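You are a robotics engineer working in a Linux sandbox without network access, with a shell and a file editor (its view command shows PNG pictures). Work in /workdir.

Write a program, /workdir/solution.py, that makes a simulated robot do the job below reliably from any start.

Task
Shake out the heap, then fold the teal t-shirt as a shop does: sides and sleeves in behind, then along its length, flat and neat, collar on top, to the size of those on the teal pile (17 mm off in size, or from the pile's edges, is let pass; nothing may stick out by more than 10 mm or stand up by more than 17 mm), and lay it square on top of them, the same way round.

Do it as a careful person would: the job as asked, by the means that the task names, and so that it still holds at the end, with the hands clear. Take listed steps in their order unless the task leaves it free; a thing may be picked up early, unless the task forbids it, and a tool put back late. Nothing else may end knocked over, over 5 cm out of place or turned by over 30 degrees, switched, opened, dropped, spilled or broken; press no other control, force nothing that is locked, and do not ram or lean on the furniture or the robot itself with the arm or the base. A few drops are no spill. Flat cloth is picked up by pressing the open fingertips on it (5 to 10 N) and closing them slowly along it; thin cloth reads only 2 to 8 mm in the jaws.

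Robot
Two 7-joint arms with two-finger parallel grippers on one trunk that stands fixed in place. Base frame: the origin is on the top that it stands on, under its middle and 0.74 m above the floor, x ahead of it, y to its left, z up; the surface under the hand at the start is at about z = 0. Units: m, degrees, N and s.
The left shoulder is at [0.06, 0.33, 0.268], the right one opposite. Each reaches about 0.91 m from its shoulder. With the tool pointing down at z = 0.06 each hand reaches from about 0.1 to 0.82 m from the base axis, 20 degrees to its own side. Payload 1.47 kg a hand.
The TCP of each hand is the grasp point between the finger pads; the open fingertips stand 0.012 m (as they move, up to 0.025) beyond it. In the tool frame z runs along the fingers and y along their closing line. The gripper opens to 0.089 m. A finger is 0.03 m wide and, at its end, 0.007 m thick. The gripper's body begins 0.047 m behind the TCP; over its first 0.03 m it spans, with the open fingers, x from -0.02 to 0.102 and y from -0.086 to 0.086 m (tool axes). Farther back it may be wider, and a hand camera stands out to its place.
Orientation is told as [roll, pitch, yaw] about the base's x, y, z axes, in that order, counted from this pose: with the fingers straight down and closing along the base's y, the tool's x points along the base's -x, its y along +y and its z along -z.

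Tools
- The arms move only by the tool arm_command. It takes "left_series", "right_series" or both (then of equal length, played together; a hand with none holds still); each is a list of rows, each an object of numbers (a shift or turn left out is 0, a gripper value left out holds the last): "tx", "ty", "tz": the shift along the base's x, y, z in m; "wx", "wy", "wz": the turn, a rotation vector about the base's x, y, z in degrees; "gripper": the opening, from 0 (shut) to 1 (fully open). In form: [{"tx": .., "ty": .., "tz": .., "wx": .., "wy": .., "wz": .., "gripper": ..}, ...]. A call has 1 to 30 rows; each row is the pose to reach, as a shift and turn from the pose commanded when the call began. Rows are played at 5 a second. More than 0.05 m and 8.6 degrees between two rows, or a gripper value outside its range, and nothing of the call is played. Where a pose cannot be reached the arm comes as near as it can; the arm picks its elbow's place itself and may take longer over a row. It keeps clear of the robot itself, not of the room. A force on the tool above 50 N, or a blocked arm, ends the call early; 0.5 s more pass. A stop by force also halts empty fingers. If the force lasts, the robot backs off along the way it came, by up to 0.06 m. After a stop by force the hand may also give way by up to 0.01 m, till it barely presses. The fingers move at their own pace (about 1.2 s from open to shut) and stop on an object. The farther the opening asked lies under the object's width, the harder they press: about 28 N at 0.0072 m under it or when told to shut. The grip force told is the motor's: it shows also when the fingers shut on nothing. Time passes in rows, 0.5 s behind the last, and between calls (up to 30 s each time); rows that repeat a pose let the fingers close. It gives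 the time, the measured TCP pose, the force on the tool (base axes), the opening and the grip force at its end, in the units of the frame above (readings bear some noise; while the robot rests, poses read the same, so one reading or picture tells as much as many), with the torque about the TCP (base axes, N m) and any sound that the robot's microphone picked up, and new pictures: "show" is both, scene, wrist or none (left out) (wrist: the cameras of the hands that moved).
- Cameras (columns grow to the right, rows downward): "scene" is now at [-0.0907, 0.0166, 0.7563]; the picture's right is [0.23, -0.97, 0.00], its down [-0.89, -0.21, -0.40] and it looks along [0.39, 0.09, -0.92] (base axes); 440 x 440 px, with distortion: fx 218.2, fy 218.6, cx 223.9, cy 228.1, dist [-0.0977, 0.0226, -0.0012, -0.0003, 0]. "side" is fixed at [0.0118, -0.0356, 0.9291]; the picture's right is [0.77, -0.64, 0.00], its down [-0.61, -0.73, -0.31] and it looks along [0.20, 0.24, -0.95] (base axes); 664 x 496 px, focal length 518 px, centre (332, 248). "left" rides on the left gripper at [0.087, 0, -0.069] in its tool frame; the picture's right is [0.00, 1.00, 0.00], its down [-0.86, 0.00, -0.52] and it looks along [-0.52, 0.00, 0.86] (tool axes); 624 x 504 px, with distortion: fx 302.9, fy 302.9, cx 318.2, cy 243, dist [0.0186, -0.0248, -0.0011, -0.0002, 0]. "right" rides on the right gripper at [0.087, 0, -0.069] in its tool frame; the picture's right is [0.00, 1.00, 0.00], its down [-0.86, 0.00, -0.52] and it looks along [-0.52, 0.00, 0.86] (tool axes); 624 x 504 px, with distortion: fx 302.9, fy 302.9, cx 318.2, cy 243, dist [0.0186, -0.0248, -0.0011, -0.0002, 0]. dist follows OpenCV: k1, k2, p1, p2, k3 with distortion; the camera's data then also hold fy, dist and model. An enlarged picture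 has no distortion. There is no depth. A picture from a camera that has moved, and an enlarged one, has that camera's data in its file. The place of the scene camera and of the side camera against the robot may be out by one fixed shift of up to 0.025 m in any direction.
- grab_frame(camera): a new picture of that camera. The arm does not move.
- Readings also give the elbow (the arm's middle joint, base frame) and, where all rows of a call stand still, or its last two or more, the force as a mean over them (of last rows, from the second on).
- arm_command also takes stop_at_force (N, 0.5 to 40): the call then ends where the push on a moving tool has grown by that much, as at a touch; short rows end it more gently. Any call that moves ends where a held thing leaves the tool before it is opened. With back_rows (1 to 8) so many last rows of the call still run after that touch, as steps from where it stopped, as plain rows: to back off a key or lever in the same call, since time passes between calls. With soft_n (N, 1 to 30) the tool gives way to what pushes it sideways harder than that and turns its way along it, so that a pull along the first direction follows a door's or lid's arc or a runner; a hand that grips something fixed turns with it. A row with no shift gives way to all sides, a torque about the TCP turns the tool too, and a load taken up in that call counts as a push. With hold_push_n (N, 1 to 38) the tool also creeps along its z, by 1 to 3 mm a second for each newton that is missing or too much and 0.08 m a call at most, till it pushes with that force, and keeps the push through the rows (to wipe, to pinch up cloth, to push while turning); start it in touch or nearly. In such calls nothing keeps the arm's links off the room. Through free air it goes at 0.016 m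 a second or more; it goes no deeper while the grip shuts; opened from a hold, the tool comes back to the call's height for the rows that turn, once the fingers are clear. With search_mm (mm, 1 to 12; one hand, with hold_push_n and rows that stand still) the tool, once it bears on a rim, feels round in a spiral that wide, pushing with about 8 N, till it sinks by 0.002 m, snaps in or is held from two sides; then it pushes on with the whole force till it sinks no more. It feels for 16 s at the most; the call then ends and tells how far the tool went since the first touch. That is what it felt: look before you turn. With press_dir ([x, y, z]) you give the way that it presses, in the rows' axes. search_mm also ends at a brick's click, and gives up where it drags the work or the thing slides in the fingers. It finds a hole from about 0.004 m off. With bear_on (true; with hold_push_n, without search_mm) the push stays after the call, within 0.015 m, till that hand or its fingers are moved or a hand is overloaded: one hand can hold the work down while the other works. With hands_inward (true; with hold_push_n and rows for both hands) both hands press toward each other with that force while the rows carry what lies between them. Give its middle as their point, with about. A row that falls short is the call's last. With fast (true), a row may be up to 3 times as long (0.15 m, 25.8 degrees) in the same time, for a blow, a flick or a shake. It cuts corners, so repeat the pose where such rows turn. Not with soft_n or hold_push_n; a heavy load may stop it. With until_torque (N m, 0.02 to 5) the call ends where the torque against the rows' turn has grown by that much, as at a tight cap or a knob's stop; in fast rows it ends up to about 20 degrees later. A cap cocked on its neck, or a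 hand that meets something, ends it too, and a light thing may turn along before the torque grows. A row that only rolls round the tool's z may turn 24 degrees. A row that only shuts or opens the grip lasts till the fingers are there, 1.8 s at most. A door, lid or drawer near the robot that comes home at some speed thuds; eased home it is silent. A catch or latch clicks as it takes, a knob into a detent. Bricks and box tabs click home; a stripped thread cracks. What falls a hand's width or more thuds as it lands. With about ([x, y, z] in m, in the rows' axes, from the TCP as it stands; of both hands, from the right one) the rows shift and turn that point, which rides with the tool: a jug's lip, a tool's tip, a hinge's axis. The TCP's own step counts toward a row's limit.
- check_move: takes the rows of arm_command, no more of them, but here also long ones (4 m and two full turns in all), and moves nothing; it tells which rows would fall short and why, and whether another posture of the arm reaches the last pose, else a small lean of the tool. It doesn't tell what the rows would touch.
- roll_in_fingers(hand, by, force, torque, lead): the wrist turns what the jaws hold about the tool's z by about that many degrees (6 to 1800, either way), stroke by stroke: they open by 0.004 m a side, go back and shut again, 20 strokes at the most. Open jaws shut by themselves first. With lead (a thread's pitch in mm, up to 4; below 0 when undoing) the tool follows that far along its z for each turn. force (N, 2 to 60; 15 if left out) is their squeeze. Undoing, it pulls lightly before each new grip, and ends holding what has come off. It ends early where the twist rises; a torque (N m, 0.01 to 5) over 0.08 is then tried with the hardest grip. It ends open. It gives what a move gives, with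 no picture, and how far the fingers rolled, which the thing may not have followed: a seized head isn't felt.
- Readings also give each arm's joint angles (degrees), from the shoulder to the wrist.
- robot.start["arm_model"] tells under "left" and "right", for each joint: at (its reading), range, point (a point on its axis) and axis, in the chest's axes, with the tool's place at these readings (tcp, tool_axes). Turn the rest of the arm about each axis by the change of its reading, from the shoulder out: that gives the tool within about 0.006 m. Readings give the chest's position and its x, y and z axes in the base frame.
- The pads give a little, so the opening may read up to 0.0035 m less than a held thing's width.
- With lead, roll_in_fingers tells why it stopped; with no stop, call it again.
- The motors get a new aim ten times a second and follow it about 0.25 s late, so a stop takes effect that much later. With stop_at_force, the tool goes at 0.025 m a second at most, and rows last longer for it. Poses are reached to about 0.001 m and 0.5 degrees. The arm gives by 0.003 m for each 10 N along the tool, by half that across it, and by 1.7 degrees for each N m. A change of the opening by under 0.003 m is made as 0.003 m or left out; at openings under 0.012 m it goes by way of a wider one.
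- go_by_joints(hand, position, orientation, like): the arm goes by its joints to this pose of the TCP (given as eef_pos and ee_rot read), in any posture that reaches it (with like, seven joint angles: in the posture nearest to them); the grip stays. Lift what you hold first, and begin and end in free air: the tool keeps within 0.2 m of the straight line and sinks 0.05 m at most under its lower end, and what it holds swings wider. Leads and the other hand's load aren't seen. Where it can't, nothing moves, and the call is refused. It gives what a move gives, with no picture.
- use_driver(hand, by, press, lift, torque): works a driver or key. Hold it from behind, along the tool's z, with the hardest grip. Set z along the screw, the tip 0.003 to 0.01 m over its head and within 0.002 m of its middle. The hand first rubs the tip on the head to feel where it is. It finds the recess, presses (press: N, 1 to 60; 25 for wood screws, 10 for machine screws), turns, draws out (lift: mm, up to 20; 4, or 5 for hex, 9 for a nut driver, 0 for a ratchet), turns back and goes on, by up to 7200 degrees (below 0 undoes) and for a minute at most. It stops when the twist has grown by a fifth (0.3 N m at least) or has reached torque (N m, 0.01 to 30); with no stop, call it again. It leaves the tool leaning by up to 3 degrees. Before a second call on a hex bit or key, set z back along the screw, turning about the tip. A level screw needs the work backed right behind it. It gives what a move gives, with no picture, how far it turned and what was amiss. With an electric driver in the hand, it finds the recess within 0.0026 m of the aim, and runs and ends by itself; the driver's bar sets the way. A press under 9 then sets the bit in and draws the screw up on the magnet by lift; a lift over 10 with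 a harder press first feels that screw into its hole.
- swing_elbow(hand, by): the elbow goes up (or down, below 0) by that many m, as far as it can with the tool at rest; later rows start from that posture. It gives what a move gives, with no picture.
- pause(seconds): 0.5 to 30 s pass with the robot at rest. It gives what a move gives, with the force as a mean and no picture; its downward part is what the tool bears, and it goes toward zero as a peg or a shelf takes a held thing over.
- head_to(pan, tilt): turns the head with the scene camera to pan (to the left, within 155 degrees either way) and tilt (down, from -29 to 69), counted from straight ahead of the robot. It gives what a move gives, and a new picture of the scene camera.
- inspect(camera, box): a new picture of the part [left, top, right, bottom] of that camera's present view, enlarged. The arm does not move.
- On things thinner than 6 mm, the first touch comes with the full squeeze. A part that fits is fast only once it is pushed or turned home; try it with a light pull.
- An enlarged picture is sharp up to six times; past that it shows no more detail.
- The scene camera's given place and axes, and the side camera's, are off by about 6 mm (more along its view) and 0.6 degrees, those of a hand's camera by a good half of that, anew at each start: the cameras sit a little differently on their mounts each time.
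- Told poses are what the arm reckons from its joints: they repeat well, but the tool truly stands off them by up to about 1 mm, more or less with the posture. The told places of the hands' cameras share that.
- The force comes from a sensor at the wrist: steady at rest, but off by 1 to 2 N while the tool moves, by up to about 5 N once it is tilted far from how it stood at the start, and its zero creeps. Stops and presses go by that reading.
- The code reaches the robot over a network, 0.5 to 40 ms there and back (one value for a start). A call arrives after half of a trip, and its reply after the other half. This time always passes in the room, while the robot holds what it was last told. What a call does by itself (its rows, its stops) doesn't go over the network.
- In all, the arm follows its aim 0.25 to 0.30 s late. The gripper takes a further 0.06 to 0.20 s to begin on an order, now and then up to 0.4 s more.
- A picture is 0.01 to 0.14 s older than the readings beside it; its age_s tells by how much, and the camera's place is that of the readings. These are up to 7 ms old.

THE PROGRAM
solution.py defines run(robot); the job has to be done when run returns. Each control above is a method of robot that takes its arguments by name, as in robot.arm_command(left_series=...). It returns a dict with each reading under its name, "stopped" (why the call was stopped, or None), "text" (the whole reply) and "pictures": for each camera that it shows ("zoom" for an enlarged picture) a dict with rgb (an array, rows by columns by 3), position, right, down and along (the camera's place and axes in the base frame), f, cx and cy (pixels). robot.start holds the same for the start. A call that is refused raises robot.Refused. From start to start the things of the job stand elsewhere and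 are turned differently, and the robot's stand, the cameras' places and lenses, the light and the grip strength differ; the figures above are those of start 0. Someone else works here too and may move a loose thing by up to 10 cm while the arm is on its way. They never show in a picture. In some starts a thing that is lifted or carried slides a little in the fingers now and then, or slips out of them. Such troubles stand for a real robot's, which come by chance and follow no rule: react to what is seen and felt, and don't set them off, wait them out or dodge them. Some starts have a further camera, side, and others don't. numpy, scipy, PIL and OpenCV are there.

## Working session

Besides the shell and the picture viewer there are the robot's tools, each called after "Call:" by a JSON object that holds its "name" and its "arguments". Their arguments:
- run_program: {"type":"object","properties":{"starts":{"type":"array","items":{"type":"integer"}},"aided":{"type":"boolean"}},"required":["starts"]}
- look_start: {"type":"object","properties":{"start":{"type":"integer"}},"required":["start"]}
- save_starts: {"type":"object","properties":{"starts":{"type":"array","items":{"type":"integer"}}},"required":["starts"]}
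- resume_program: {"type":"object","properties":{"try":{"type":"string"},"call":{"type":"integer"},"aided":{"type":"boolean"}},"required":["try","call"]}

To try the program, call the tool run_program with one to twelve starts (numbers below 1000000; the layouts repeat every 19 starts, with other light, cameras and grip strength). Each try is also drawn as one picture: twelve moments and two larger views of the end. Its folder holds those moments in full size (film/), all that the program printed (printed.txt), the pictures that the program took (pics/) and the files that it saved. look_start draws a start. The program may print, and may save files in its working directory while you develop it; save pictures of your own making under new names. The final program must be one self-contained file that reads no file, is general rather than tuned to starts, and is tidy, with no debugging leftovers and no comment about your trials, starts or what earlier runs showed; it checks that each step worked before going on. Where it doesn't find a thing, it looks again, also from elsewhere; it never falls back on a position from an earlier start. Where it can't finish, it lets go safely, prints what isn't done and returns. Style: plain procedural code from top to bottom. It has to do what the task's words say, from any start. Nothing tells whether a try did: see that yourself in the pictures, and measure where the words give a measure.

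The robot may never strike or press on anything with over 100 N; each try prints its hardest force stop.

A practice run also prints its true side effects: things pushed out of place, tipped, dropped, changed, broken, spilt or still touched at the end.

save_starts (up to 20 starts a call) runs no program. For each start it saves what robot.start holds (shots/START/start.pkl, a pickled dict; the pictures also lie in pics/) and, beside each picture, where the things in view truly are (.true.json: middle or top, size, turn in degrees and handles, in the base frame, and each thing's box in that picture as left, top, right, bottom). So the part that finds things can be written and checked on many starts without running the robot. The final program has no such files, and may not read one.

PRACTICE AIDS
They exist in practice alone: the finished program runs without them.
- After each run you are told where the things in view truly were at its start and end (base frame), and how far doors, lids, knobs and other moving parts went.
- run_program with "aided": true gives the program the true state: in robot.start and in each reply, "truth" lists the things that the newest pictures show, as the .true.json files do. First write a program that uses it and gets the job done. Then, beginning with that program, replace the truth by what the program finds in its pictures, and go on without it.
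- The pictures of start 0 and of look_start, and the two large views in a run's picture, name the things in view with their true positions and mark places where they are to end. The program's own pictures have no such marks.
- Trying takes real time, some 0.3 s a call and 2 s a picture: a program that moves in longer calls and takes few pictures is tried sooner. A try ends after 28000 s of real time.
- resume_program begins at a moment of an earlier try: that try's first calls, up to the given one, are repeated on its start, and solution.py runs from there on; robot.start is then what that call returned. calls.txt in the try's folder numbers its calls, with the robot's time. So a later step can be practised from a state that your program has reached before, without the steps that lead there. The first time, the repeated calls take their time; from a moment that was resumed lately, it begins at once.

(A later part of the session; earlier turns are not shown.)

```bash
cd /workdir; sed -n 1,380p src/d_job.py
```

```text
# ---------------------------------------------------------------- looking about
def picture(robot, h, calibrate=False):
    reply = robot.grab_frame(camera=h)
    truth(reply)  #dbg
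    pic = reply['pictures'][h]
    if calibrate and opening(h) > FULL - 0.001:
        note_mount(h, pic)
    return dict(pic, position=pic['position'] + measured(h)[1] @ S['mount'][h])


def look_from_above(robot, points, height, hands=HANDS, sway=0.0):
    h, V = viewpoint(points, height, hands, sway)
    travel(robot, {h: V, OTHER[h]: resting(OTHER[h])} if len(hands) == 2 else {h: V}, FULL)
    return (h, V), picture(robot, h, calibrate=True)


def turn_head(robot, target):
    d = np.asarray(target) - S['head']
    reply = robot.head_to(pan=float(angle(d)), tilt=float(min(np.degrees(np.arctan2(-d[2], norm(d[:2]))), 66.0)))
    return take_reading(reply)['pictures']['scene']


def on_table(p):
    """How far places lie inside the table's edges."""
    return np.min([offset - p @ normal for normal, offset, _ in S['edges']] + [0.95 - norm(p - [0.06, 0.0])], 0)


def off_pile(p):
    """How far places lie outside the pile."""
    if not S['pile']:
        return np.ones(np.shape(p)[:-1])
    pile = S['pile']
    return np.maximum(np.abs((p - pile['centre']) @ pile['up']) - pile['length'] / 2,
                      np.abs((p - pile['centre']) @ left_of(pile['up'])) - pile['width'] / 2)


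def off_clutter(p):
    """How far places lie from the other things on the table."""
    cells = np.clip(np.round((p - ROOM[0, 0]) / 0.01).astype(int), 0, len(ROOM) - 1)
    return S['clutter'][cells[..., 1], cells[..., 0]]


def obstacles(p):
    """How far places lie from the table's edges, the robot and the other things."""
    gaps = [offset - p @ normal - (0.035 if wall else 0.0) for normal, offset, wall in S['edges']]
    gaps += [norm(p - base) - 0.085 for base in BASE.values()] + [norm(p - [0.02, 0.0]) - 0.11]
    return np.min(gaps + [off_clutter(p) - 0.02], 0)


def clearance(p):
    """How far places lie from all that the spread shirt has to keep off."""
    return np.minimum(obstacles(p), off_pile(p) - 0.02)


def teal_patches(pic, G, z):
    return patches(opened((sample(pic, tealness(pic), G, z) > 0.06) & (on_table(G) > -0.06) & (off_pile(G) > 0.012), 3), G)


def head_search(robot):
    """Rough place of the loose shirt, from the head."""
    travel(robot, {h: resting(h) for h in HANDS}, FULL)
    for a in (0, 50, -50):
        pic = turn_head(robot, np.r_[0.4 * unit(a), 0])
        found = patches((sample(pic, tealness(pic), ROOM, 0.02) > 0.06) & (on_table(ROOM) > -0.05) & (off_pile(ROOM) > 0.05), ROOM)
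        if found:
            return widened(found[0], 0.04)
    raise Spoilt('the shirt is nowhere to be seen')


def widened(o, by):
    return o + by * normed(o - middle(o))


def see_shirt(robot, name='', z=0.003):
    """A picture of the whole shirt from above, and its outline."""
    if S['seen'] is None:
        for attempt in range(4):
            _, pic = look_from_above(robot, S['shirt'], np.clip(0.3 + 0.45 * np.ptp(S['shirt'], axis=0).max(), 0.4, 0.53))
            G = grid(middle(S['shirt']), 0.45, 0.002)
            found = teal_patches(pic, G, z)
            if not found:
                S['shirt'] = head_search(robot)
                continue
            o = found[0]
            keep(name, pic, o, z)  #dbg
            cut = filled(o, G) & grown(sample(pic, past_fingers(pic), G, z) < 0.5, 3)
            S['shirt'], S['seen'] = np.vstack([o] + [ring(p, 0.06) for p in G[cut][::10]]), (pic, o)
            if not cut.any() or attempt > 1:
                break
    if S['seen'] is None:
        raise Spoilt('the shirt is nowhere to be seen')
    return S['seen']


def relief(robot, view, centre, low, high, name=''):
    """Two pictures from either side of a viewpoint, a grid over a place and the heights there."""
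    h, V = view
    aside = np.r_[0.035 * unit(V[3] + 90), 0, 0, 0, 0]
    if norm((V + aside - S['aim'][h])[:2]) > norm((V - aside - S['aim'][h])[:2]):
        aside = -aside
    travel(robot, {h: V + aside, OTHER[h]: resting(OTHER[h])}, FULL)
    pics = [picture(robot, h)]
    glide(robot, {h: S['aim'][h] - 2 * aside}, {h: S['aim'][h] - 2 * aside})
    pics.append(picture(robot, h))
    G = grid(centre, 0.18, 0.001)
    H = heights(pics, G, low - 0.006, high)
    keep_relief(name, pics, G, H, low)  #dbg
    return pics, G, H


def pile_in(pic, near, top):
    """The pile's place, direction and size, if it shows in this picture."""
    G = grid(near, 0.4, 0.002)
    found = patches(opened((sample(pic, tealness(pic), G, top - 0.005) > 0.06) & (on_table(G) > -0.06), 3), G, 0.025)
    for o in sorted(found, key=lambda o: norm(middle(o) - near)):
        pose = print_pose(pic, o, top)
        if pose and area(o) < 0.06 and area(o) > 0.85 * np.prod(cv2.minAreaRect(o.astype(np.float32))[1]):
            disc, up = pose
            up = up * np.sign(up @ S['pile']['up'] if S['pile'] else extent(o, disc, up, 0.05) - extent(o, disc, -up, 0.05))
            if S['piled']:
                up = unit(straightest(o, angle(up), 15))
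            back, left, right = (extent(o, disc, u, 0.05) for u in (-up, left_of(up), -left_of(up)))
            front = ((o - disc) @ up).max()
            return dict(centre=disc + (front - back) / 2 * up + (left - right) / 2 * left_of(up), up=up, length=front + back + 0.01, width=left + right + 0.007)


def note_clutter(view):
    """Adds the things that a view shows on the table, apart from the teal ones, to the map of distances from them."""
    table = view['seen'] & (on_table(ROOM) > 0.04)
    teal = np.any([filled(cv2.convexHull(o.astype(np.float32))[:, 0], ROOM) for o in patches(view['teal'], ROOM, 0.001)] + [view['teal']], 0)
    if (table & ~teal).sum() > 300:
        clutter = opened(table & ~teal & (view['warm'] > np.median(view['warm'][table & ~teal]) + 0.6), 4)
        S['clutter'] = np.minimum(S['clutter'], cv2.distanceTransform((~clutter).astype(np.uint8), cv2.DIST_L2, 5) * 0.01)
        log('clutter', clutter.sum(), *((ROOM[clutter].min(0), ROOM[clutter].max(0)) if clutter.any() else ())) if clutter.any() else 0  #dbg


PILE_TOP = 0.04       # till it is measured


def find_pile(robot, guesses, unseen=None):
    """Looks at the likely places, then at the parts of the table not yet seen, till the pile is found."""
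    guesses, unseen = list(guesses), on_table(ROOM) > 0.08 if unseen is None else unseen
    for _ in range(6):
        target = guesses.pop(0) if guesses else ROOM[np.unravel_index(blur(unseen, 9).argmax(), unseen.shape)]
        stand, pic = look_from_above(robot, ring(target, 0.16), 0.4, sway=0.035)
        view = top_view(pic, past_fingers(pic) & past_robot(pic))
        note_clutter(view)
        unseen = unseen & ~view['seen'] & (norm(ROOM - target) > 0.1)
        save('search', pic['rgb'][::2, ::2, ::-1])  #dbg
        pile = pile_in(pic, target, S['pile'].get('top', PILE_TOP) + 0.025 * S['piled'])
        if pile:
            log('pile', {k: np.round(v, 3).tolist() for k, v in pile.items()}, round(angle(pile['up']), 1))  #dbg
            S['pile'] = dict(S['pile'] or dict(pile, top=PILE_TOP), centre=pile['centre'], up=pile['up'], view=stand)
            return
        guesses += [middle(o) for o in patches(view['teal'] & (on_table(ROOM) > 0), ROOM, 0.008)
                    if min(norm(middle(o) - p) for p in [target] + guesses) > 0.05 and norm(middle(o) - middle(S['shirt'])) > 0.15]
    raise Spoilt('the pile is nowhere to be seen')


def gauge_pile(robot):
    """Measures the pile's height, and with it its place and size anew."""
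    pile = S['pile']
    pics, G, H = relief(robot, pile['view'], pile['centre'], 0.0, 0.09, 'pile')
    pile['top'] = float(np.median(H[norm(G - pile['centre']) < 0.07]))
    seen = [pile_in(pic, pile['centre'], pile['top']) or pile for pic in pics]
    pile.update({key: np.mean([one[key] for one in seen], 0) for key in ('centre', 'up', 'length', 'width')})
    log('gauged', {k: np.round(v, 3).tolist() for k, v in pile.items() if k != 'view'}, round(angle(pile['up']), 1))  #dbg


def survey(robot):
    """Finds the table's edges, the heap, the pile and the other things."""
    pics = robot.start['pictures']
    S['head'] = np.array(pics['scene']['position'])
    for h in HANDS:
        note_mount(h, pics[h])
    heads = [pics['scene']] + [turn_head(robot, np.r_[0.3 * unit(a), 0]) for a in (65, -40)]
    heads = [top_view(pic, past_robot(pic)) for pic in heads]
    hands = [top_view(pics[h], past_robot(pics[h]) & past_fingers(pics[h])) for h in HANDS]
    S['edges'] = table_edges(heads, hands, np.array([0.25, 0.1]))
    inside = on_table(ROOM) > 0
    teal = patches(heads[0]['teal'] & inside, ROOM, 0.0015) or patches(np.any([v['teal'] for v in heads + hands], 0) & inside, ROOM, 0.0015)
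    if not teal:
        raise Spoilt('no teal cloth is to be seen')
    prints = [np.sum(filled(o, ROOM) & ~heads[0]['teal']) > 25 for o in teal]
    loose = int(np.argmin(prints))
    S['shirt'] = ring(middle(teal[loose]), 0.16)
    seen = np.any([v['seen'] for v in heads + hands], 0)
    S['clutter'] = np.ones(ROOM.shape[:2])
    for view in heads:
        note_clutter(view)
    log('shirt', [np.round(middle(o), 2) for o in teal], prints)  #dbg
    for h in HANDS[::-1]:
        jump(robot, h, resting(h))
    unseen = (on_table(ROOM) > 0.08) & ~seen & (np.min([norm(ROOM - p) for p in (*BASE.values(), [0, 0])], 0) > 0.14)
    find_pile(robot, [middle(o) for k, o in enumerate(teal) if k != loose and area(o) > 0.015], unseen)
    gauge_pile(robot)


# ---------------------------------------------------------------- shaking out
BODY_WIDTH, BODY_LENGTH, SHOULDER_LENGTH = 0.32, 0.43, 0.406       # the last is taken 0.09 m beside the middle
FOOTPRINT = np.array([(s, side * t) for side in (1, -1) for s, t in ((-0.22, 0.0), (-0.22, 0.08), (-0.22, 0.16), (-0.15, 0.16), (-0.08, 0.16), (0.0, 0.165),
                                                                     (0.07, 0.2), (0.125, 0.2), (0.17, 0.13), (0.215, 0.05))])
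HIGH = 0.37
# Places along the spread shirt and heights of the hands as they lay it by its sleeves, and by its hem.
BY_SLEEVES = ((-0.1, 0.355), (-0.2, 0.35), (-0.18, 0.30), (-0.075, 0.18), (0.045, 0.04), (0.11, 0.006))
BY_HEM = ((-0.17, 0.08), (-0.05, 0.3), (0.08, 0.45), (0.23, 0.445), (0.19, 0.40), (0.06, 0.25), (-0.1, 0.06), (-0.2, 0.006))


def footprint(centre, e):
    return centre + FOOTPRINT[:, :1] * e + FOOTPRINT[:, 1:] * left_of(e)


def working_room(centre, e):
    """How much room (below 0) the hands lack to lay the shirt out at this place and make its folds there."""
    d = left_of(e)
    def room(folds, spins):
        ways = [arc((centre + s0 * e + t0 * d, centre + s1 * e + t1 * d, along, 0.01), 3, 0.5, 0) for s0, t0, s1, t1, along in folds]
        return max(share_out(ways, 12, spins)[0], -0.03)
    needed = [room([(-0.228, t, 0.17, t, d) for t in (0.072, -0.072)], NO_SPINS) + 0.004]
    needed += [room([(0.1, side * 0.2, 0.1, -side * 0.01, e), (-0.2, side * 0.155, -0.2, side * 0.04, e)], CORNER_SPINS) for side in (1, -1)]
    for half, stroke in ((0.235, BY_SLEEVES[1::2]), (0.145, BY_HEM[3::2])):
        needed += [min(slack(h, V), norm(V[:2] - BASE[h]) - 0.14) for s, z in stroke for h, V in holding([(centre + s * e, z)], S['sign'] * e, half)[0].items()]
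    log('   place', np.round(centre, 2), round(angle(e)), np.round(needed, 3)) if P.get('v') else 0  #dbg
    return min(min(needed) - 0.016, 0)


def work_place():
    """Middle and direction for the spread shirt. It is turned over on its way to the pile, so its collar points against the pile's."""
    S['sign'] = -1 if S['pile']['up'][0] > 0 else 1
    C = ROOM[(on_table(ROOM) > 0.15) & (ROOM[..., 0] > 0.25)]
    options = []
    for a in np.arange(-40.0, 41.0, 10.0):
        e, across = S['sign'] * unit(a), unit(a + 90)
        reach = np.array([norm(C + s * e + side * 0.07 * across - BASE[h]) for s in (-0.21, 0.2) for h, side in zip(HANDS, (1, -1))])
        sides = np.max([np.min([np.maximum(norm(C + 0.1 * e + 0.2 * side * across - BASE[h]), norm(C - 0.2 * e + 0.15 * side * across - BASE[OTHER[h]]))
                                for h in HANDS], 0) for side in (1, -1)], 0)
        clear = np.minimum(*(clearance(C[:, None] + k * footprint(0, e)).min(1) for k in (1, 0.5)))
        score = (np.minimum(clear, 0.015) + 0.2 * np.minimum(reach.min(0) - 0.28, 0) - 0.15 * np.maximum(np.maximum(reach.max(0), sides), 0.74)
                 - 2e-4 * abs(a) - 3e-4 * max(abs(wrap(angle(-e) - angle(S['pile']['up']))) - 35, 0))
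        for _ in range(4):
            k = np.argmax(score + 0.01 * clear - 0.02 * reach.max(0))
            options.append((score[k], C[k], e))
            score[norm(C - C[k]) < 0.016] = -1
    best = None
    for bound, centre, e in sorted(options, key=lambda option: -option[0])[:14]:
        if best is None or bound > best[0] + 0.002:
            score = bound + working_room(centre, e)
            best = (score, centre, e) if best is None or score > best[0] else best
    log('work place', np.round(best[1], 3), round(angle(best[2])), round(best[0], 3))  #dbg
    return best[1:]


def shaking_place():
    """Where the shirt is held up: over the work place, and turned so that the head sees one of its faces."""
    centre, e = S['place']
    view = angle(centre - S['head'][:2])
    return centre, unit(np.clip(angle(S['sign'] * e), view - 25, view + 25))


def end_of(o, tip, toward):
    """A place to pinch at a tip of the cloth, and the way inward from it."""
    q = o[norm(o - tip) < 0.035].mean(0)
    inward = normed(toward - q)
    return q + 0.006 * inward, inward


SPINS = (0.0, 30.0, -30.0, 60.0, -60.0)
CORNER_SPINS = (0.0,), (0.0, 25.0, -25.0, 50.0, -50.0)


def end_stance(q, inward):
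    return np.array([[q[0], q[1], 0.002, angle(inward), 0, 0]])


def reach_ends(ends, orders=(HANDS, HANDS[::-1])):
    """The room and the stances for taking two ends of the cloth at once and lifting them."""
    options = []
    for order in orders:
        room, ways = share_out([end_stance(*end) for end in ends], spins=(SPINS, SPINS), orders=[order])
        grips = {h: V[0] for h, V in ways.items()}
        options.append((min(room, room_along(lifting(grips)[0]) + 0.012) if room > 0 else room, grips))
    return max(options, key=lambda option: option[0])


def pinch_ends(robot, ends, orders=(HANDS, HANDS[::-1]), least=0.005):
    """Takes two ends of the cloth at once, if there is room for that."""
    room, grips = reach_ends(ends, orders)
    log('both ends: room', round(room, 3), {h: np.round(V, 2).tolist() for h, V in grips.items()})  #dbg
    if room > least:
        pinch(robot, grips, {h: inward for h, (_, inward) in zip(grips, ends)}, 0.03, push=6.0)
    return room > least


def draw_out(robot, ends):
    """Takes one end with one hand and draws the cloth out in a line, then takes the end that trails with the other. Tells whether there was room."""
    centre, ahead = shaking_place()
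    options = []
    for (h, side), ((end, inward), (other, _)) in itertools.product(zip(HANDS, (1, -1)), (ends, ends[::-1])):
        V, room, _ = (best[0] for best in postures(h, end_stance(end, inward), 1, SPINS))
        u = unit(angle(end - other) + np.arange(-40.0, 41.0, 5.0))
        goals, tails = other + 0.5 * u, other + 0.18 * u
        rooms = np.min([clearance(other + k * u) + 0.08 - 0.2 * k for k in (0.25, 0.4, 0.5)] + [norm(goals - base) - 0.3 for base in BASE.values()]
                       + [0.72 - norm(tails - BASE[OTHER[h]]), 0.65 - norm(goals - BASE[h]), 0.1 * side * u[:, 1]], 0)
        k = np.argmax(np.minimum(rooms, 0.04) + 0.03 * u @ u[8])
        across = side * left_of(ahead)
        aloft = [np.r_[end, 0.3], np.r_[centre - 0.15 * across, 0.38], np.r_[centre - 0.02 * across, 0.25], np.r_[centre + 0.24 * across, 0.06]]
        for bound, way, cam, behind in ((rooms[k], [np.r_[goals[k], 0.06]], V[0, 3], goals[k] + 0.3 * normed(end - goals[k])),
                                        (0.01 - 1e-3 * norm(end - BASE[h]), aloft, np.clip(V[0, 3], -60, 60), centre - 0.16 * across)):
            way = [V[0], raised(V[0], 0.035) - np.r_[0.03 * inward, 0, 0, 0, 0], *free_way(h, through(way, 0.09), cam)]
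            free = room_along([{h: W, OTHER[h]: resting(OTHER[h])} for W in way]) + 0.008
            options.append((min(room, bound, free), h, way, inward, behind))
    room, h, way, inward, behind = max(options, key=lambda option: option[0])
    goal, second = way[-1][:2], OTHER[h]
    log('draw', h, np.round(goal, 3), round(room, 3), len(way))  #dbg
    if room < 0:
        return False
    travel(robot, {h: raised(way[0], HOVER), second: resting(second)}, 0.03)
    pinch(robot, {h: way[0]}, {h: inward}, 0.03, push=5.5)
    glide(robot, *[{h: W} for W in way[1:]])
    _, pic = look_from_above(robot, ring(behind, 0.17), 0.42, [second])
    found = teal_patches(pic, grid(behind, 0.4, 0.002), 0.003)
    if not found or opening(h) < 0.001:
        raise Halt('the shirt slipped from the hand')
    o = found[0]
    keep('dragged', pic, o, 0.003)  #dbg
    q, inward = end_of(o, o[norm(o - goal).argmax()], goal)
    V, rooms, costs = postures(second, end_stance(q, inward), 25, SPINS)
    rooms = np.minimum(rooms, apart(limbs(second, V[:, 0])[0], limbs(h, S['aim'][h])[0]))
    if rooms.max() < 0.005:
        raise Halt('the trailing end is out of reach')
    pinch(robot, {second: V[np.argmax(rooms - costs), 0]}, {second: inward}, 0.03, push=5.5)
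    return True


def sleeve_directions(o):
    """If an outline is that of the open shirt, the two directions in which its sleeves lie farthest."""
    centre = filled(o, ROOM)
    misfits = {a: np.mean([abs(depth_in(o, p)) for p in footprint(ROOM[centre].mean(0), unit(a))]) for a in range(0, 360, 10)}
    e = unit(min(misfits, key=misfits.get))
    log('misfit', round(min(misfits.values()), 3), round(angle(e)))  #dbg
    return [0.3 * e + left_of(e), 0.3 * e - left_of(e)] if min(misfits.values()) < 0.018 else []


def take_heap(robot):
    """Takes two ends of the cloth: its sleeves if they show, else the end that lies farthest in the likely direction, or those farthest apart."""
    _, o = see_shirt(robot, 'heap')
    free = o[off_pile(o) > 0.04]
    if not len(free):
        raise Spoilt('the shirt lies too near to the pile')
    def ends_at(*tips):
        return [end_of(o, tip, middle(o)) for tip in (*tips, free[norm(free - tips[0]).argmax()])[:2]]
    tips = [free[(free @ u).argmax()] for u in sleeve_directions(o) or S['likely']] or [free[norm(free[:, None] - free).max(1).argmax()]]
    S['likely'] = []
    if not (pinch_ends(robot, ends_at(*tips)) or draw_out(robot, ends_at(*tips)) or draw_out(robot, ends_at(free[norm(free - S['place'][0]).argmin()]))):
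        raise Spoilt('the shirt is out of reach')


def lay_aside(robot, h):
    """Draws what hangs from a hand out in a line over the work place, and lets go of it."""
    grip(robot, [OTHER[h]], 0.04)
    past_slips(robot, {OTHER[h]: raised(S['aim'][OTHER[h]], 0.01)})
    travel(robot, {OTHER[h]: resting(OTHER[h])}, FULL)
    centre, ahead = shaking_place()
    options = []
    for u in unit(np.arange(0.0, 360.0, 30.0)):
        way = free_way(h, through([S['aim'][h][:3], np.r_[S['aim'][h][:2], 0.33], np.r_[centre - 0.2 * u, 0.36], np.r_[centre + 0.22 * u, 0.02]], 0.07))[1:]
        way[:, 3] += np.linspace(S['aim'][h][3] - way[0, 3], 0, len(way))
        room = room_along([{h: V, OTHER[h]: S['aim'][OTHER[h]]} for V in way])
        clear = clearance(centre + np.outer([-0.25, 0, 0.25], u)).min()
        options.append((min(room, 0.02) + 0.3 * min(clear, 0.05) - 0.008 * abs(u @ ahead) - 2e-4 * len(way), way, u))
    _, way, u = max(options, key=lambda option: option[0])
    log('lay aside', h, round(angle(u)), round(_, 3))  #dbg
    S['shirt'] = np.vstack([ring(centre + k * u, 0.1) for k in (-0.2, 0.17)])
    past_slips(robot, *[{h: V} for V in way])
    grip(robot, [h], 0.04)


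def holding(marks, ahead, half, cams=(None, None), spacing=0.04):
```

```bash
cd /workdir; sed -n 381,740p src/d_job.py
```

```text
    """Legs for both hands, side by side, through marks (place, height)."""
    points = through([np.r_[p, z] for p, z in marks], spacing)
    ways = [free_way(h, points + np.r_[side * half * left_of(ahead), 0], cam) for h, side, cam in zip(HANDS, (1, -1), cams)]
    return [dict(zip(HANDS, pair)) for pair in zip(*ways)]


def lifting(grips):
    """Legs that bring both hands from their grips to holding the shirt up, their half distance and their cameras' directions there."""
    centre, ahead = shaking_place()
    turn = wrap(angle(left_of(ahead)) - angle(grips['left'] - grips['right']))
    cams = []
    for h, side in zip(HANDS, (1, -1)):
        az = angle(centre + side * 0.2 * left_of(ahead) - BASE[h])
        cams.append(az + np.clip(grips[h][3] + turn - az, -100, 100))
    half = np.clip(norm(grips['left'][:2] - grips['right'][:2]) / 2, 0.12, 0.19)
    return [{h: raised(grips[h], 0.05) for h in HANDS}] + holding([(centre, 0.25), (centre, HIGH)], ahead, half, cams, 0.2), half, cams


def lettering(rgb, G):
    """How plainly pale lettering shows under the disc, in an upright view of the hanging shirt (G: sideways, downward)."""
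    r, g, b = blur(rgb, 0.8).transpose(2, 0, 1)
    found = patches(opened(tealness(dict(rgb=rgb)) > 0.025, 5), G)
    if not found:
        return 0.0
    o = found[0]
    top = np.mean([o[np.argmin(o[:, 1] + 3 * np.abs(o[:, 0] - t)), 1] for t in (-0.1, 0.1)])
    inside = filled(cv2.convexHull(o.astype(np.float32))[:, 0], G) & (np.abs(G[..., 0]) < 0.1) & (np.abs(G[..., 1] - top - 0.08) < 0.075)
    disc = opened(inside & (r > 1.4 * b) & (r > 1.3 * np.median(r[inside])), 7)
    x, bottom = (np.median(G[disc][:, 0]), G[disc][:, 1].max()) if disc.any() else (0.0, top + 0.02)
    bright, pale = (cv2.morphologyEx(image, cv2.MORPH_TOPHAT, np.ones((17, 1), np.uint8)) for image in (np.log(r + 5), 3 * r / (g + 5)))
    band = (np.abs(G[..., 1] - bottom - 0.024) < 0.022) & (np.abs(G[..., 0] - x) < 0.05) & ~grown(disc, 7)
    return np.median((np.minimum(bright, pale) * band).max(0)[band.any(0)])


def front_shows(robot):
    """Whether the front of the held shirt faces the head."""
    centre, ahead = shaking_place()
    G = grid([0.0, 0.1], 0.2, 0.002)
    places = np.dstack([centre + G[..., :1] * left_of(ahead), HIGH - G[..., 1]])
    pic = turn_head(robot, np.r_[centre, HIGH - 0.15])
    uv = np.clip(project(pic, places).reshape(-1, 2), 0, np.array(pic['rgb'].shape[1::-1]) - 1)
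    pic = robot.inspect(camera='scene', box=[int(a) for a in np.r_[uv.min(0), uv.max(0)]])['pictures']['zoom']
    rgb = sample(pic, pic['rgb'], places[..., :2], places[..., 2])
    save('hang', rgb[..., ::-1])  #dbg
    log('lettering', round(lettering(rgb, G), 2))  #dbg
    return lettering(rgb, G) > 0.27


def hold_up(robot):
    """Lifts the shirt by the two ends held, stretches it and shakes it. Returns the hands' half distance and their cameras' directions."""
    centre, ahead = shaking_place()
    legs, half, cams = lifting(S['aim'])
    glide(robot, *legs)
    slackened = force('right') - force('left')
    pull = 0.0
    while half < 0.29 and pull < 1.6:
        half += 0.02 if pull < 0.5 else 0.01
        glide(robot, *holding([(centre, HIGH)], ahead, half, cams))
        pull = (force('right') - force('left') - slackened)[:2] @ left_of(ahead) / 2
    log('stretch', round(half, 3), round(pull, 1))  #dbg
    if pull < 1.0:
        raise Halt('the shirt is not held by both hands')
    half -= 0.006
    top = holding([(centre, HIGH)], ahead, half, cams)[0]
    low = {h: V + np.r_[0.02 * ahead, -0.07, 0, 0, 0] for h, V in top.items()}
    glide(robot, low, top, low, top, step=0.14, turn=24, fast=True)
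    return half, cams


def setting_down(line, u, order, half):
    """Legs that turn the held shirt till its ends lie on a line, the first hand's farther along u, and set them down."""
    centre, ahead = shaking_place()
    side = 1 if order == HANDS else -1
    turn = wrap(angle(side * u) - angle(left_of(ahead)))
    legs = [dict(S['aim'])]
    for k, z, apart_by in ((0.25, 0.33, min(half, 0.18)), (0.6, 0.25, min(half, 0.18)), (0.9, 0.16, half), (1.0, 0.05, half), (1.0, 0.01, half)):
        cams = [S['aim'][h][3] + k * (wrap(angle(line + (1 if h == order[0] else -1) * half * u - BASE[h])) - S['aim'][h][3]) for h in HANDS]
        legs += holding([(centre + k * (line - centre), z)], unit(angle(ahead) + k * turn), apart_by, cams)
    return legs


def change_hands(robot, taut):
    """Turns the shirt round: sets the sleeves down, one beyond the other, and takes each with the other hand. Tells whether there was room."""
    centre, _ = shaking_place()
    options = []
    for shift, swing, half in itertools.product(grid([0, 0], 0.06, 0.06).reshape(-1, 2), (0, -12, 12), np.unique(np.minimum([0.2, 0.17], taut - 0.005))):
        line = centre + shift
        u = unit(angle(line - [0.06, 0.0]) + swing)
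        clear = clearance(line + np.outer([-half, 0, half], u)).min()
        reach = max(norm(line + half * u - base) for base in BASE.values())
        options.append((min(clear - 0.04, 0) - 0.2 * max(reach, 0.72) - 0.05 * abs(line[1]) + 0.2 * half - 2e-4 * abs(swing), line, u, half))
    best = None
    for bound, line, u, half in sorted(options, key=lambda option: -option[0])[:10]:
        for order in (HANDS, HANDS[::-1]):
            if best is None or bound + 0.016 > best[0]:
                legs = setting_down(line, u, order, half)
                room = room_along(legs)
                if best is None or bound + room > best[0]:
                    room = min(room, reach_ends([(line + half * u, -u), (line - half * u, u)], [order[::-1]])[0], 0.016)
                    best = (bound + room, legs, u, order, room) if best is None or bound + room > best[0] else best
    _, legs, u, order, room = best
    log('change hands: room', round(room, 3), order, {h: np.round(V, 2).tolist() for h, V in legs[-1].items()}, S['last']['time'])  #dbg
    if room < -0.003:
        return False
    past_slips(robot, *legs[1:])
    tips = [S['aim'][h][:2] for h in order]
    past_slips(robot, dict(S['aim'], gap=0.025, rows=3), {h: raised(V, 0.06) for h, V in S['aim'].items()})
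    S['shirt'], S['seen'] = np.vstack([ring(p, r) for p, r in zip(tips + [np.mean(tips, 0)], (0.04, 0.04, 0.17))]), None
    _, o = see_shirt(robot, 'turned')
    ends = [end_of(o, o[np.argmax(o @ (side * u) - norm(o - tip))], middle(o)) for tip, side in zip(tips, (1, -1))]
    if not pinch_ends(robot, ends, [order[::-1]], 0.0):
        raise Spoilt('the sleeves are out of reach')
    return True


def spread(robot):
    """Holds the shirt up by its sleeves, shakes it and lays it face down."""
    take_heap(robot)
    half, cams = hold_up(robot)
    wrong_side = S.pop('face up', False) or half > 0.175 and front_shows(robot) != (S['sign'] < 0)
    if wrong_side and change_hands(robot, half):
        half, cams = hold_up(robot)
    centre, e = S['place']
    cams = [cam + wrap(angle(S['sign'] * e) - angle(shaking_place()[1])) for cam in cams]
    past_slips(robot, *holding([(centre + s * e, height) for s, height in BY_SLEEVES], S['sign'] * e, half, cams), step=0.049)
    tell('laid')  #dbg
    grip(robot, HANDS, 0.03)
    S['shirt'], S['seen'], S['e'] = footprint(centre + 0.04 * e, e) + np.outer(FOOTPRINT[:, 1] * (FOOTPRINT[:, 0] > 0) * 0.2, left_of(e)), None, e
    S['likely'] = [-e]


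def lay_by_hem(robot):
    """Lifts the shirt by the corners of its hem, so that the collar falls open, and lays it out."""
    pic, o = see_shirt(robot, 'first')
    sign = S['sign']
    across = sign * left_of(S['e'])
    corners = [o[(o @ (side * 0.8 * across - S['e'])).argmax()] for side in (1, -1)]
    across = normed(corners[0] - corners[1])
    inward = -sign * left_of(across)
    log('hem', round(norm(corners[0] - corners[1]), 3), np.round(corners, 3).tolist(), 'area', round(area(o), 4))  #dbg
    body = [np.mean(corners, 0) + s * inward + t * across for s in (0.03, 0.08, 0.13) for t in (-0.11, -0.05, 0.0, 0.05, 0.11)]
    if abs(norm(corners[0] - corners[1]) - BODY_WIDTH) > 0.05 or area(o) < 0.07 or min(depth_in(o, p) for p in body) < 0:
        raise Spoilt('the hem does not lie open')
    spots = [corner + P['hem_in'] * inward - side * 0.02 * across for corner, side in zip(corners, (1, -1))]
    room, ways = share_out([np.array([[*q, 0.002, angle(across), 0, 0]]) for q in spots], orders=[HANDS], spins=[(0.0, 15.0, -15.0)] * 2)
    log('hem room', round(room, 3), {h: np.round(V[0], 3).tolist() for h, V in ways.items()})  #dbg
    if room < 0:
        raise Spoilt('the hem is out of reach')
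    pinch(robot, {h: V[0] for h, V in ways.items()}, {h: inward for h in HANDS}, 0.026, push=5.5)
    centre, e = S['place']
    half = norm(spots[0] - spots[1]) / 2
    cams = [S['aim'][h][3] + wrap(angle(e) - angle(inward)) for h in HANDS]
    glide(robot, {h: raised(V, 0.03) for h, V in S['aim'].items()},
          *holding([(centre + s * e, z) for s, z in BY_HEM], sign * e, half + P['taut'], cams, P['speed']), step=0.049)
    tell('laid')  #dbg
    clear = {h: V - np.r_[0.015 * e, 0, 0, 0, 0] for h, V in S['aim'].items()}
    glide(robot, dict(S['aim'], gap=0.02, rows=3), dict(clear, rows=2), {h: raised(V, 0.05) for h, V in clear.items()})
    S['shirt'], S['seen'], S['e'] = footprint(centre, e), None, e
    S['likely'] = [e]


# ---------------------------------------------------------------- folding
def arc(fold, count, rise, scoop):
    """Stances that take an edge over. At first the fingers lean toward the way they go, by scoop."""
    p, q, along, z = fold
    k = np.linspace(0, 1, count)[:, None]
    u, r = normed(q - p), norm(q - p) / 2
    return np.c_[p + u * r * (1 - np.cos(np.pi * k)), 0.001 + (z - 0.001) * k + rise * r * np.sin(np.pi * k),
                 np.full(count, angle(along)), u * scoop * (1 - k)]


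def turn_over(robot, folds, gap=0.03, push=7.0, rise=0.45, scoop=0.0, wipe=(0.025, 0.0), spins=NO_SPINS):
    """Takes one or two edges over, each (from, to, the edge's direction, height to let go at). Tells whether there was room."""
    def wiped(V, onward):
        return V + np.r_[wipe[0] * onward, wipe[1], 0, 0, 0]
    ways = [arc(fold, 5, rise, scoop) for fold in folds]
    room, ways = share_out([np.vstack([V, wiped(V[-1], normed(V[-1, :2] - V[0, :2]))]) for V in ways], spins=spins)
    log('turn over: room', round(room, 3), {h: (np.round(V[0], 3).tolist(), np.round(V[-1], 3).tolist()) for h, V in ways.items()})  #dbg
    if room < -0.003:
        return False
    onward = {h: normed(q - p) for h, (p, q, _, _) in zip(ways, folds)}
    pinch(robot, {h: V[0] for h, V in ways.items()}, onward, gap, push)
    count = int(max(norm(q - p) for p, q, _, _ in folds) / 0.02) + 4
    rows = {h: np.c_[arc(fold, count, rise, 0)[:, :3], np.linspace(V[0, 3:], V[-1, 3:], count)] for fold, (h, V) in zip(folds, ways.items())}
    legs = [{h: V[i] for h, V in rows.items()} for i in range(1, count)]
    past_slips(robot, *legs)
    tell('over', list(ways))  #dbg
    clear = {h: wiped(V, onward[h]) for h, V in legs[-1].items()}
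    past_slips(robot, dict(legs[-1], gap=0.02, rows=3), dict(clear, rows=2), {h: raised(V, 0.05) for h, V in clear.items()})
    return True


def check_open(robot):
    """Makes sure that the shirt lies open and face down, and notes its middle line."""
    pic, o = see_shirt(robot, 'open')
    m, e, width = body_frame(o, S['e'])
    d = left_of(e)
    lengths = [extent(o, m + side * 0.09 * d, e) for side in (1, -1)]
    sleeves = [o[((o - m) @ (side * d + 0.1 * e)).argmax()] for side in (1, -1)]  #dbg
    log('open', round(angle(e)), np.round(m, 3), 'width', round(width, 3), 'lengths', np.round(lengths, 3), round(((o - m) @ e).max(), 3), 'sleeves', np.round((sleeves - m) @ d, 3), 'area', round(area(o), 4))  #dbg
    if abs(width - BODY_WIDTH) > 0.025 or min(lengths) < SHOULDER_LENGTH - 0.05:
        raise Spoilt('the shirt does not lie open')
    if sum(map(area, printed(pic, o, 0.003))) > 0.002:
        S['face up'] = True
        raise Spoilt('the shirt lies face up')
    neck = np.mean([o[np.argmax(o @ e - (side * (o - m) @ d < 0))] for side in (1, -1)], 0)
    log('neck', np.round((neck - m) @ d, 3))  #dbg
    S['hem'], S['e'] = m, normed(0.3 * e + 0.7 * normed(neck - m))


def fold_side(robot, out, lines):
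    """Folds a side onto the back, on a line that lies so far out from the middle at the hem and at the sleeve."""
    m, e = S['hem'], S['e']
    def over(s, t, z, onward=0.0):
        crease = np.interp(s, (0.03, 0.32), lines + P['side_c'])
        return m + s * e + t * out, m + (s + onward) * e + (2 * crease - t) * out, e, z
    for attempt in range(4):
        _, o = see_shirt(robot, 'side', z=0.006)
        s, t = (o - m) @ e, (o - m) @ out
        log('side', np.round(lines, 3), np.round([extent(o, m + k * e, out) - np.interp(k, (0.03, 0.32), lines) for k in (0.02, 0.07, 0.13, 0.2, 0.26, 0.32, 0.36)], 3),  #dbg
            'other', np.round([extent(o, m + k * e, -out) for k in (0.02, 0.2, 0.32)], 3))  #dbg
        if t.max() < lines[1] + 0.035:
            return
        whole = min(extent(o, m + k * e, out, 0.015) for k in (0.03, 0.3)) > lines.max() + 0.035
        near = norm(o - o[np.argmax(t - 0.3 * np.abs(s - 0.32) * whole)]) < 0.02
        sleeve = s[near].mean(), t[near].mean() - P['side_in']
        if whole:
            corner = 0.02 - extent(o, m + (t[s < 0.05].max() - 0.025) * out, -e)
            both = [over(*sleeve, P['sleeve_z']), over(corner, extent(o, m + corner * e, out) - 0.006, 0.008)]
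        if not (whole and turn_over(robot, both, spins=CORNER_SPINS, **P['side'])):
            if not turn_over(robot, [over(*sleeve, 0.012, P['slant'] * 2 * (sleeve[1] - lines[1]) * whole)], **P['side']):
                raise Spoilt('a side is out of reach')
    raise Spoilt('a side stays out')


def fold_first_side(robot):
    fold_side(robot, left_of(S['e']), (S['pile']['width'] - np.array(P['narrower'])) / 2)
    S['likely'] = []


def fold_second_side(robot):
    """Folds the other side, at the pile's width from where the first fold has come to lie."""
    _, o = see_shirt(robot, 'side', z=0.006)
    m, e = S['hem'], S['e']
    widths = S['pile']['width'] - np.array(P['narrower'])
    folded = np.array([np.mean([extent(o, m + s * e, left_of(e)) for s in places]) for places in ((0.02, 0.04), (0.26, 0.3, 0.34))])
    fold_side(robot, -left_of(e), widths - np.clip(folded, widths / 2 - 0.015, widths / 2 + 0.015))


def fold_length(robot):
    """Folds the hem over toward the collar."""
    _, o = see_shirt(robot, 'strip', z=0.006)
    e = min(unit(angle(S['e']) + np.arange(-15.0, 15.1, 0.25)), key=lambda u: np.ptp(o @ left_of(u)))
    d, c = left_of(e), middle(o)
    back, top = extent(o, c, -e, 0.07), ((o - c) @ e).max()
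    if abs(top + back - S['pile']['length']) < 0.04:
        return
    places = c + np.outer([0.02 - back, -0.08, 0.0, top - 0.14, top - 0.1, top - 0.06], e)
    sides = np.array([[extent(o, p, side * d) for side in (1, -1)] for p in places])
    widths, hem = sides.sum(1), places[0] + sides[0] @ [0.5, -0.5] * d
    log('strip widths', np.round(widths, 3), 'middles', np.round(sides @ [0.5, -0.5], 3), 'length', round(top + back, 3), 'all', round(np.ptp(o @ d), 3), round(wrap(angle(e) - angle(S['e'])), 1))  #dbg
    if np.abs(widths - S['pile']['width']).max() > 0.05 or top + back < BODY_LENGTH - 0.06:
        raise Spoilt('the sides are not folded in evenly')
    line = ((o - hem) @ e).max() - S['pile']['length'] + P['shorter']
    def over(t):
        s = 0.004 - extent(o, hem + t * d, -e, 0.015)
        return hem + s * e + t * d, hem + (2 * line - s - P['len_c']) * e + t * d, d, 0.016
    if not turn_over(robot, [over(side * max(widths[0] / 2 - P['len_in'], 0.066)) for side in (1, -1)], spins=(CORNER_SPINS[1],) * 2, **P['len']):
        raise Spoilt('the hem is out of reach')
    S['shirt'], S['e'] = widened(o[(o - hem) @ e > line], 0.02), e
    if P['rounds'] >= 0:  #dbg
        centre = middle(S['shirt'])  #dbg
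        pics, G, H = relief(robot, viewpoint(ring(centre, 0.16), 0.35, sway=0.035), centre, 0.0, 0.07, 'packet')  #dbg


# ---------------------------------------------------------------- onto the pile
def packet(o, e):
    """Middle of the fold, direction to the collar, length and width of the folded shirt."""
    e = unit(straightest(o, angle(e), 25))
    d, c = left_of(e), middle(o)
    c = c - (extent(o, c, -e, 0.06) - 0.04) * e
    sides = extent(o, c, d, 0.025), extent(o, c, -d, 0.025)
    fold = c - 0.04 * e + (sides[0] - sides[1]) / 2 * d
    return fold, e, ((o - fold) @ e).max(), np.ptp(o @ d)


# Share of the way to the pile and height as the folded shirt is lifted; way along the pile and height as it is laid; both in its own lengths.
LIFT = np.array([(0, 0), (0, 0.2), (0.02, 0.6), (0.12, 0.95), (0.33, 1.22), (0.66, 1.3)])
LAY = np.array([(1.07, 1.1), (1.07, 0.96), (0.87, 0.76), (0.69, 0.56), (0.5, 0.37), (0.33, 0.21), (0.16, 0.07), (0, 0), (-0.09, 0.02)])


def carrying_way(fold, e, length, centre, up, rough=False):
    """The room and both hands' stances for lifting the folded shirt by its fold and laying it, collar first, on a pile."""
    start = np.r_[fold + P['c_in'] * e, 0.001, angle(e), 0, 0]
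    end = np.r_[centre - (S['pile']['length'] / 2 - P['bite']) * up, S['pile']['top'] + P['c_z'], angle(e) + wrap(angle(-up) - angle(e)), 0, 0]
    options = []
    for tip in (0, 15, 30) if up[0] < 0 else (0,):
        lay = end + np.c_[LAY[:, :1] * (length - 0.01) * up, LAY[:, 1] * (length - 0.015), np.zeros(len(LAY)),
                          np.maximum(tip, np.clip(1.15 - 1.3 * LAY[:, :1], 0, 1) * P['tip']) * up]
        lift = start + LIFT[:, :1] * (lay[0] - start)
        lift[:, 2] = start[2] + LIFT[:, 1] * length
        way = np.vstack([lift, lay])[[0, 3, 6, 10, 14] if rough else slice(None)]
        half = P['c_half'] + P['c_taut'] * (way[:, 2:3] > 0.01)
        ways = [way + np.c_[side * S['sign'] * half * unit(way[:, 3] + 90), np.tile([0, 90.0, 0, 0], (len(way), 1))] for side in (1, -1)]
        room, ways = share_out(ways, keep=12 if rough else 30, orders=[HANDS], leans=STEADY_LEAN if rough else SLOW_LEAN)
        options.append((room - 1e-4 * tip, room, ways))
    return max(options, key=lambda option: option[0])[1:]


def slide(centre, heading, goal, turn, count):
    """Places and headings of a thing that slides on an arc to a goal while it turns evenly."""
    f = np.linspace(0, 1, count)
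    turn = np.asarray(turn, float)[..., None] + 1e-3
    chord = (goal - centre) @ [1, 1j]
    way = (np.exp(1j * np.radians(turn) * f) - 1) / (np.exp(1j * np.radians(turn)) - 1) * chord[..., None]
    return centre[..., None, :] + np.stack([way.real, way.imag], -1), np.asarray(heading)[..., None] + turn * f


RIM = np.array([(a, b) for a in (-0.5, -0.25, 0, 0.25, 0.5) for b in (-0.5, -0.25, 0, 0.25, 0.5) if 0.5 in (abs(a), abs(b))])
NOWHERE = np.array([9.0, 9.0])


def sliding_room(start, goals, turns, shirt, least):
    """The room that the pile has at the end of slides, beside the folded shirt's middle; -1 where it would get too near to something on the way."""
    centres, headings = slide(*start, goals, turns, 7)
    up = unit(headings)[..., None, :]
    rim = centres[..., None, :] + RIM[:, :1] * S['pile']['length'] * up + RIM[:, 1:] * S['pile']['width'] * left_of(up)
    rooms = np.minimum(obstacles(rim) + 0.02, norm(rim - shirt) - 0.15).min(-1)
    return np.where(rooms.min(-1) > np.minimum(rooms[..., 0] - 0.003, least), rooms[..., -1], -1.0)


# Where the open fingers push the pile, along and across it: astride a corner, or on an edge.
# With the shirt on top they keep off the corners of its thick end.
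SIDES = ((1, 0), (-1, 0), (0, 1), (0, -1), (1, 1), (1, -1), (-1, 1), (-1, -1))
LADEN_SIDES = SIDES[:6]


def steering(side, start, goal, turn):
    """For pushes at one side: their direction and the fingers' place on the pile, and how far (degrees) they are from slipping."""
    (centre, heading), corner = start, all(side)
    n = -normed(np.array(side, float))
    spot = np.array(side) * [S['pile']['length'] / 2, S['pile']['width'] / 2] + corner * FULL / 2 * n
    course = unit(angle(goal - centre) - heading - turn / 2)
    skew = np.abs(wrap(angle(course) - angle(n)))
    lever = dot(left_of(spot + corner * FULL / 2 * n), course) - 0.0064 * np.radians(turn) / (norm(goal - centre) + 1e-6)
    margin = np.minimum((35 if corner else 20) - skew, 500 * ((0.03 if corner else 0.06) - np.abs(lever)))
    return n, spot + np.clip(lever, -0.035, 0.035)[..., None] * left_of(n) * (not corner), margin


def shoving(places, headings, z, leans, cams):
    """The room, the hand and its stances for taking the front of the open fingers, from a little way back, through places at a height."""
    u, options = unit(headings), []
    for h, (rank, lean), cam in itertools.product(HANDS, enumerate(leans), cams):
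        c, s = unit(lean)
        tips = places - (0.015 * c * (1 + min(6 * s, 1)) - 0.0125 * s) * u
        V = np.c_[tips, np.full(len(u), z - 0.0125 * c), headings, lean * u]
        V[:, 3] += stance(h, tips[0], 0, headings[0] + cam)[3] - headings[0]
        V = np.vstack([V[0] - np.r_[0.035 * u[0], 0, 0, 0, 0], V])
        room = min(slack_alone(h, np.vstack([V, raised(V[[0, -1]], 0.11)])).min(), off_clutter(V[:, :2]).min() - 0.04)
        options.append((min(room, 0.008) + 0.1 * min(room, ENOUGH) - 0.001 * rank + 1e-5 * cam, room, h, V))
```

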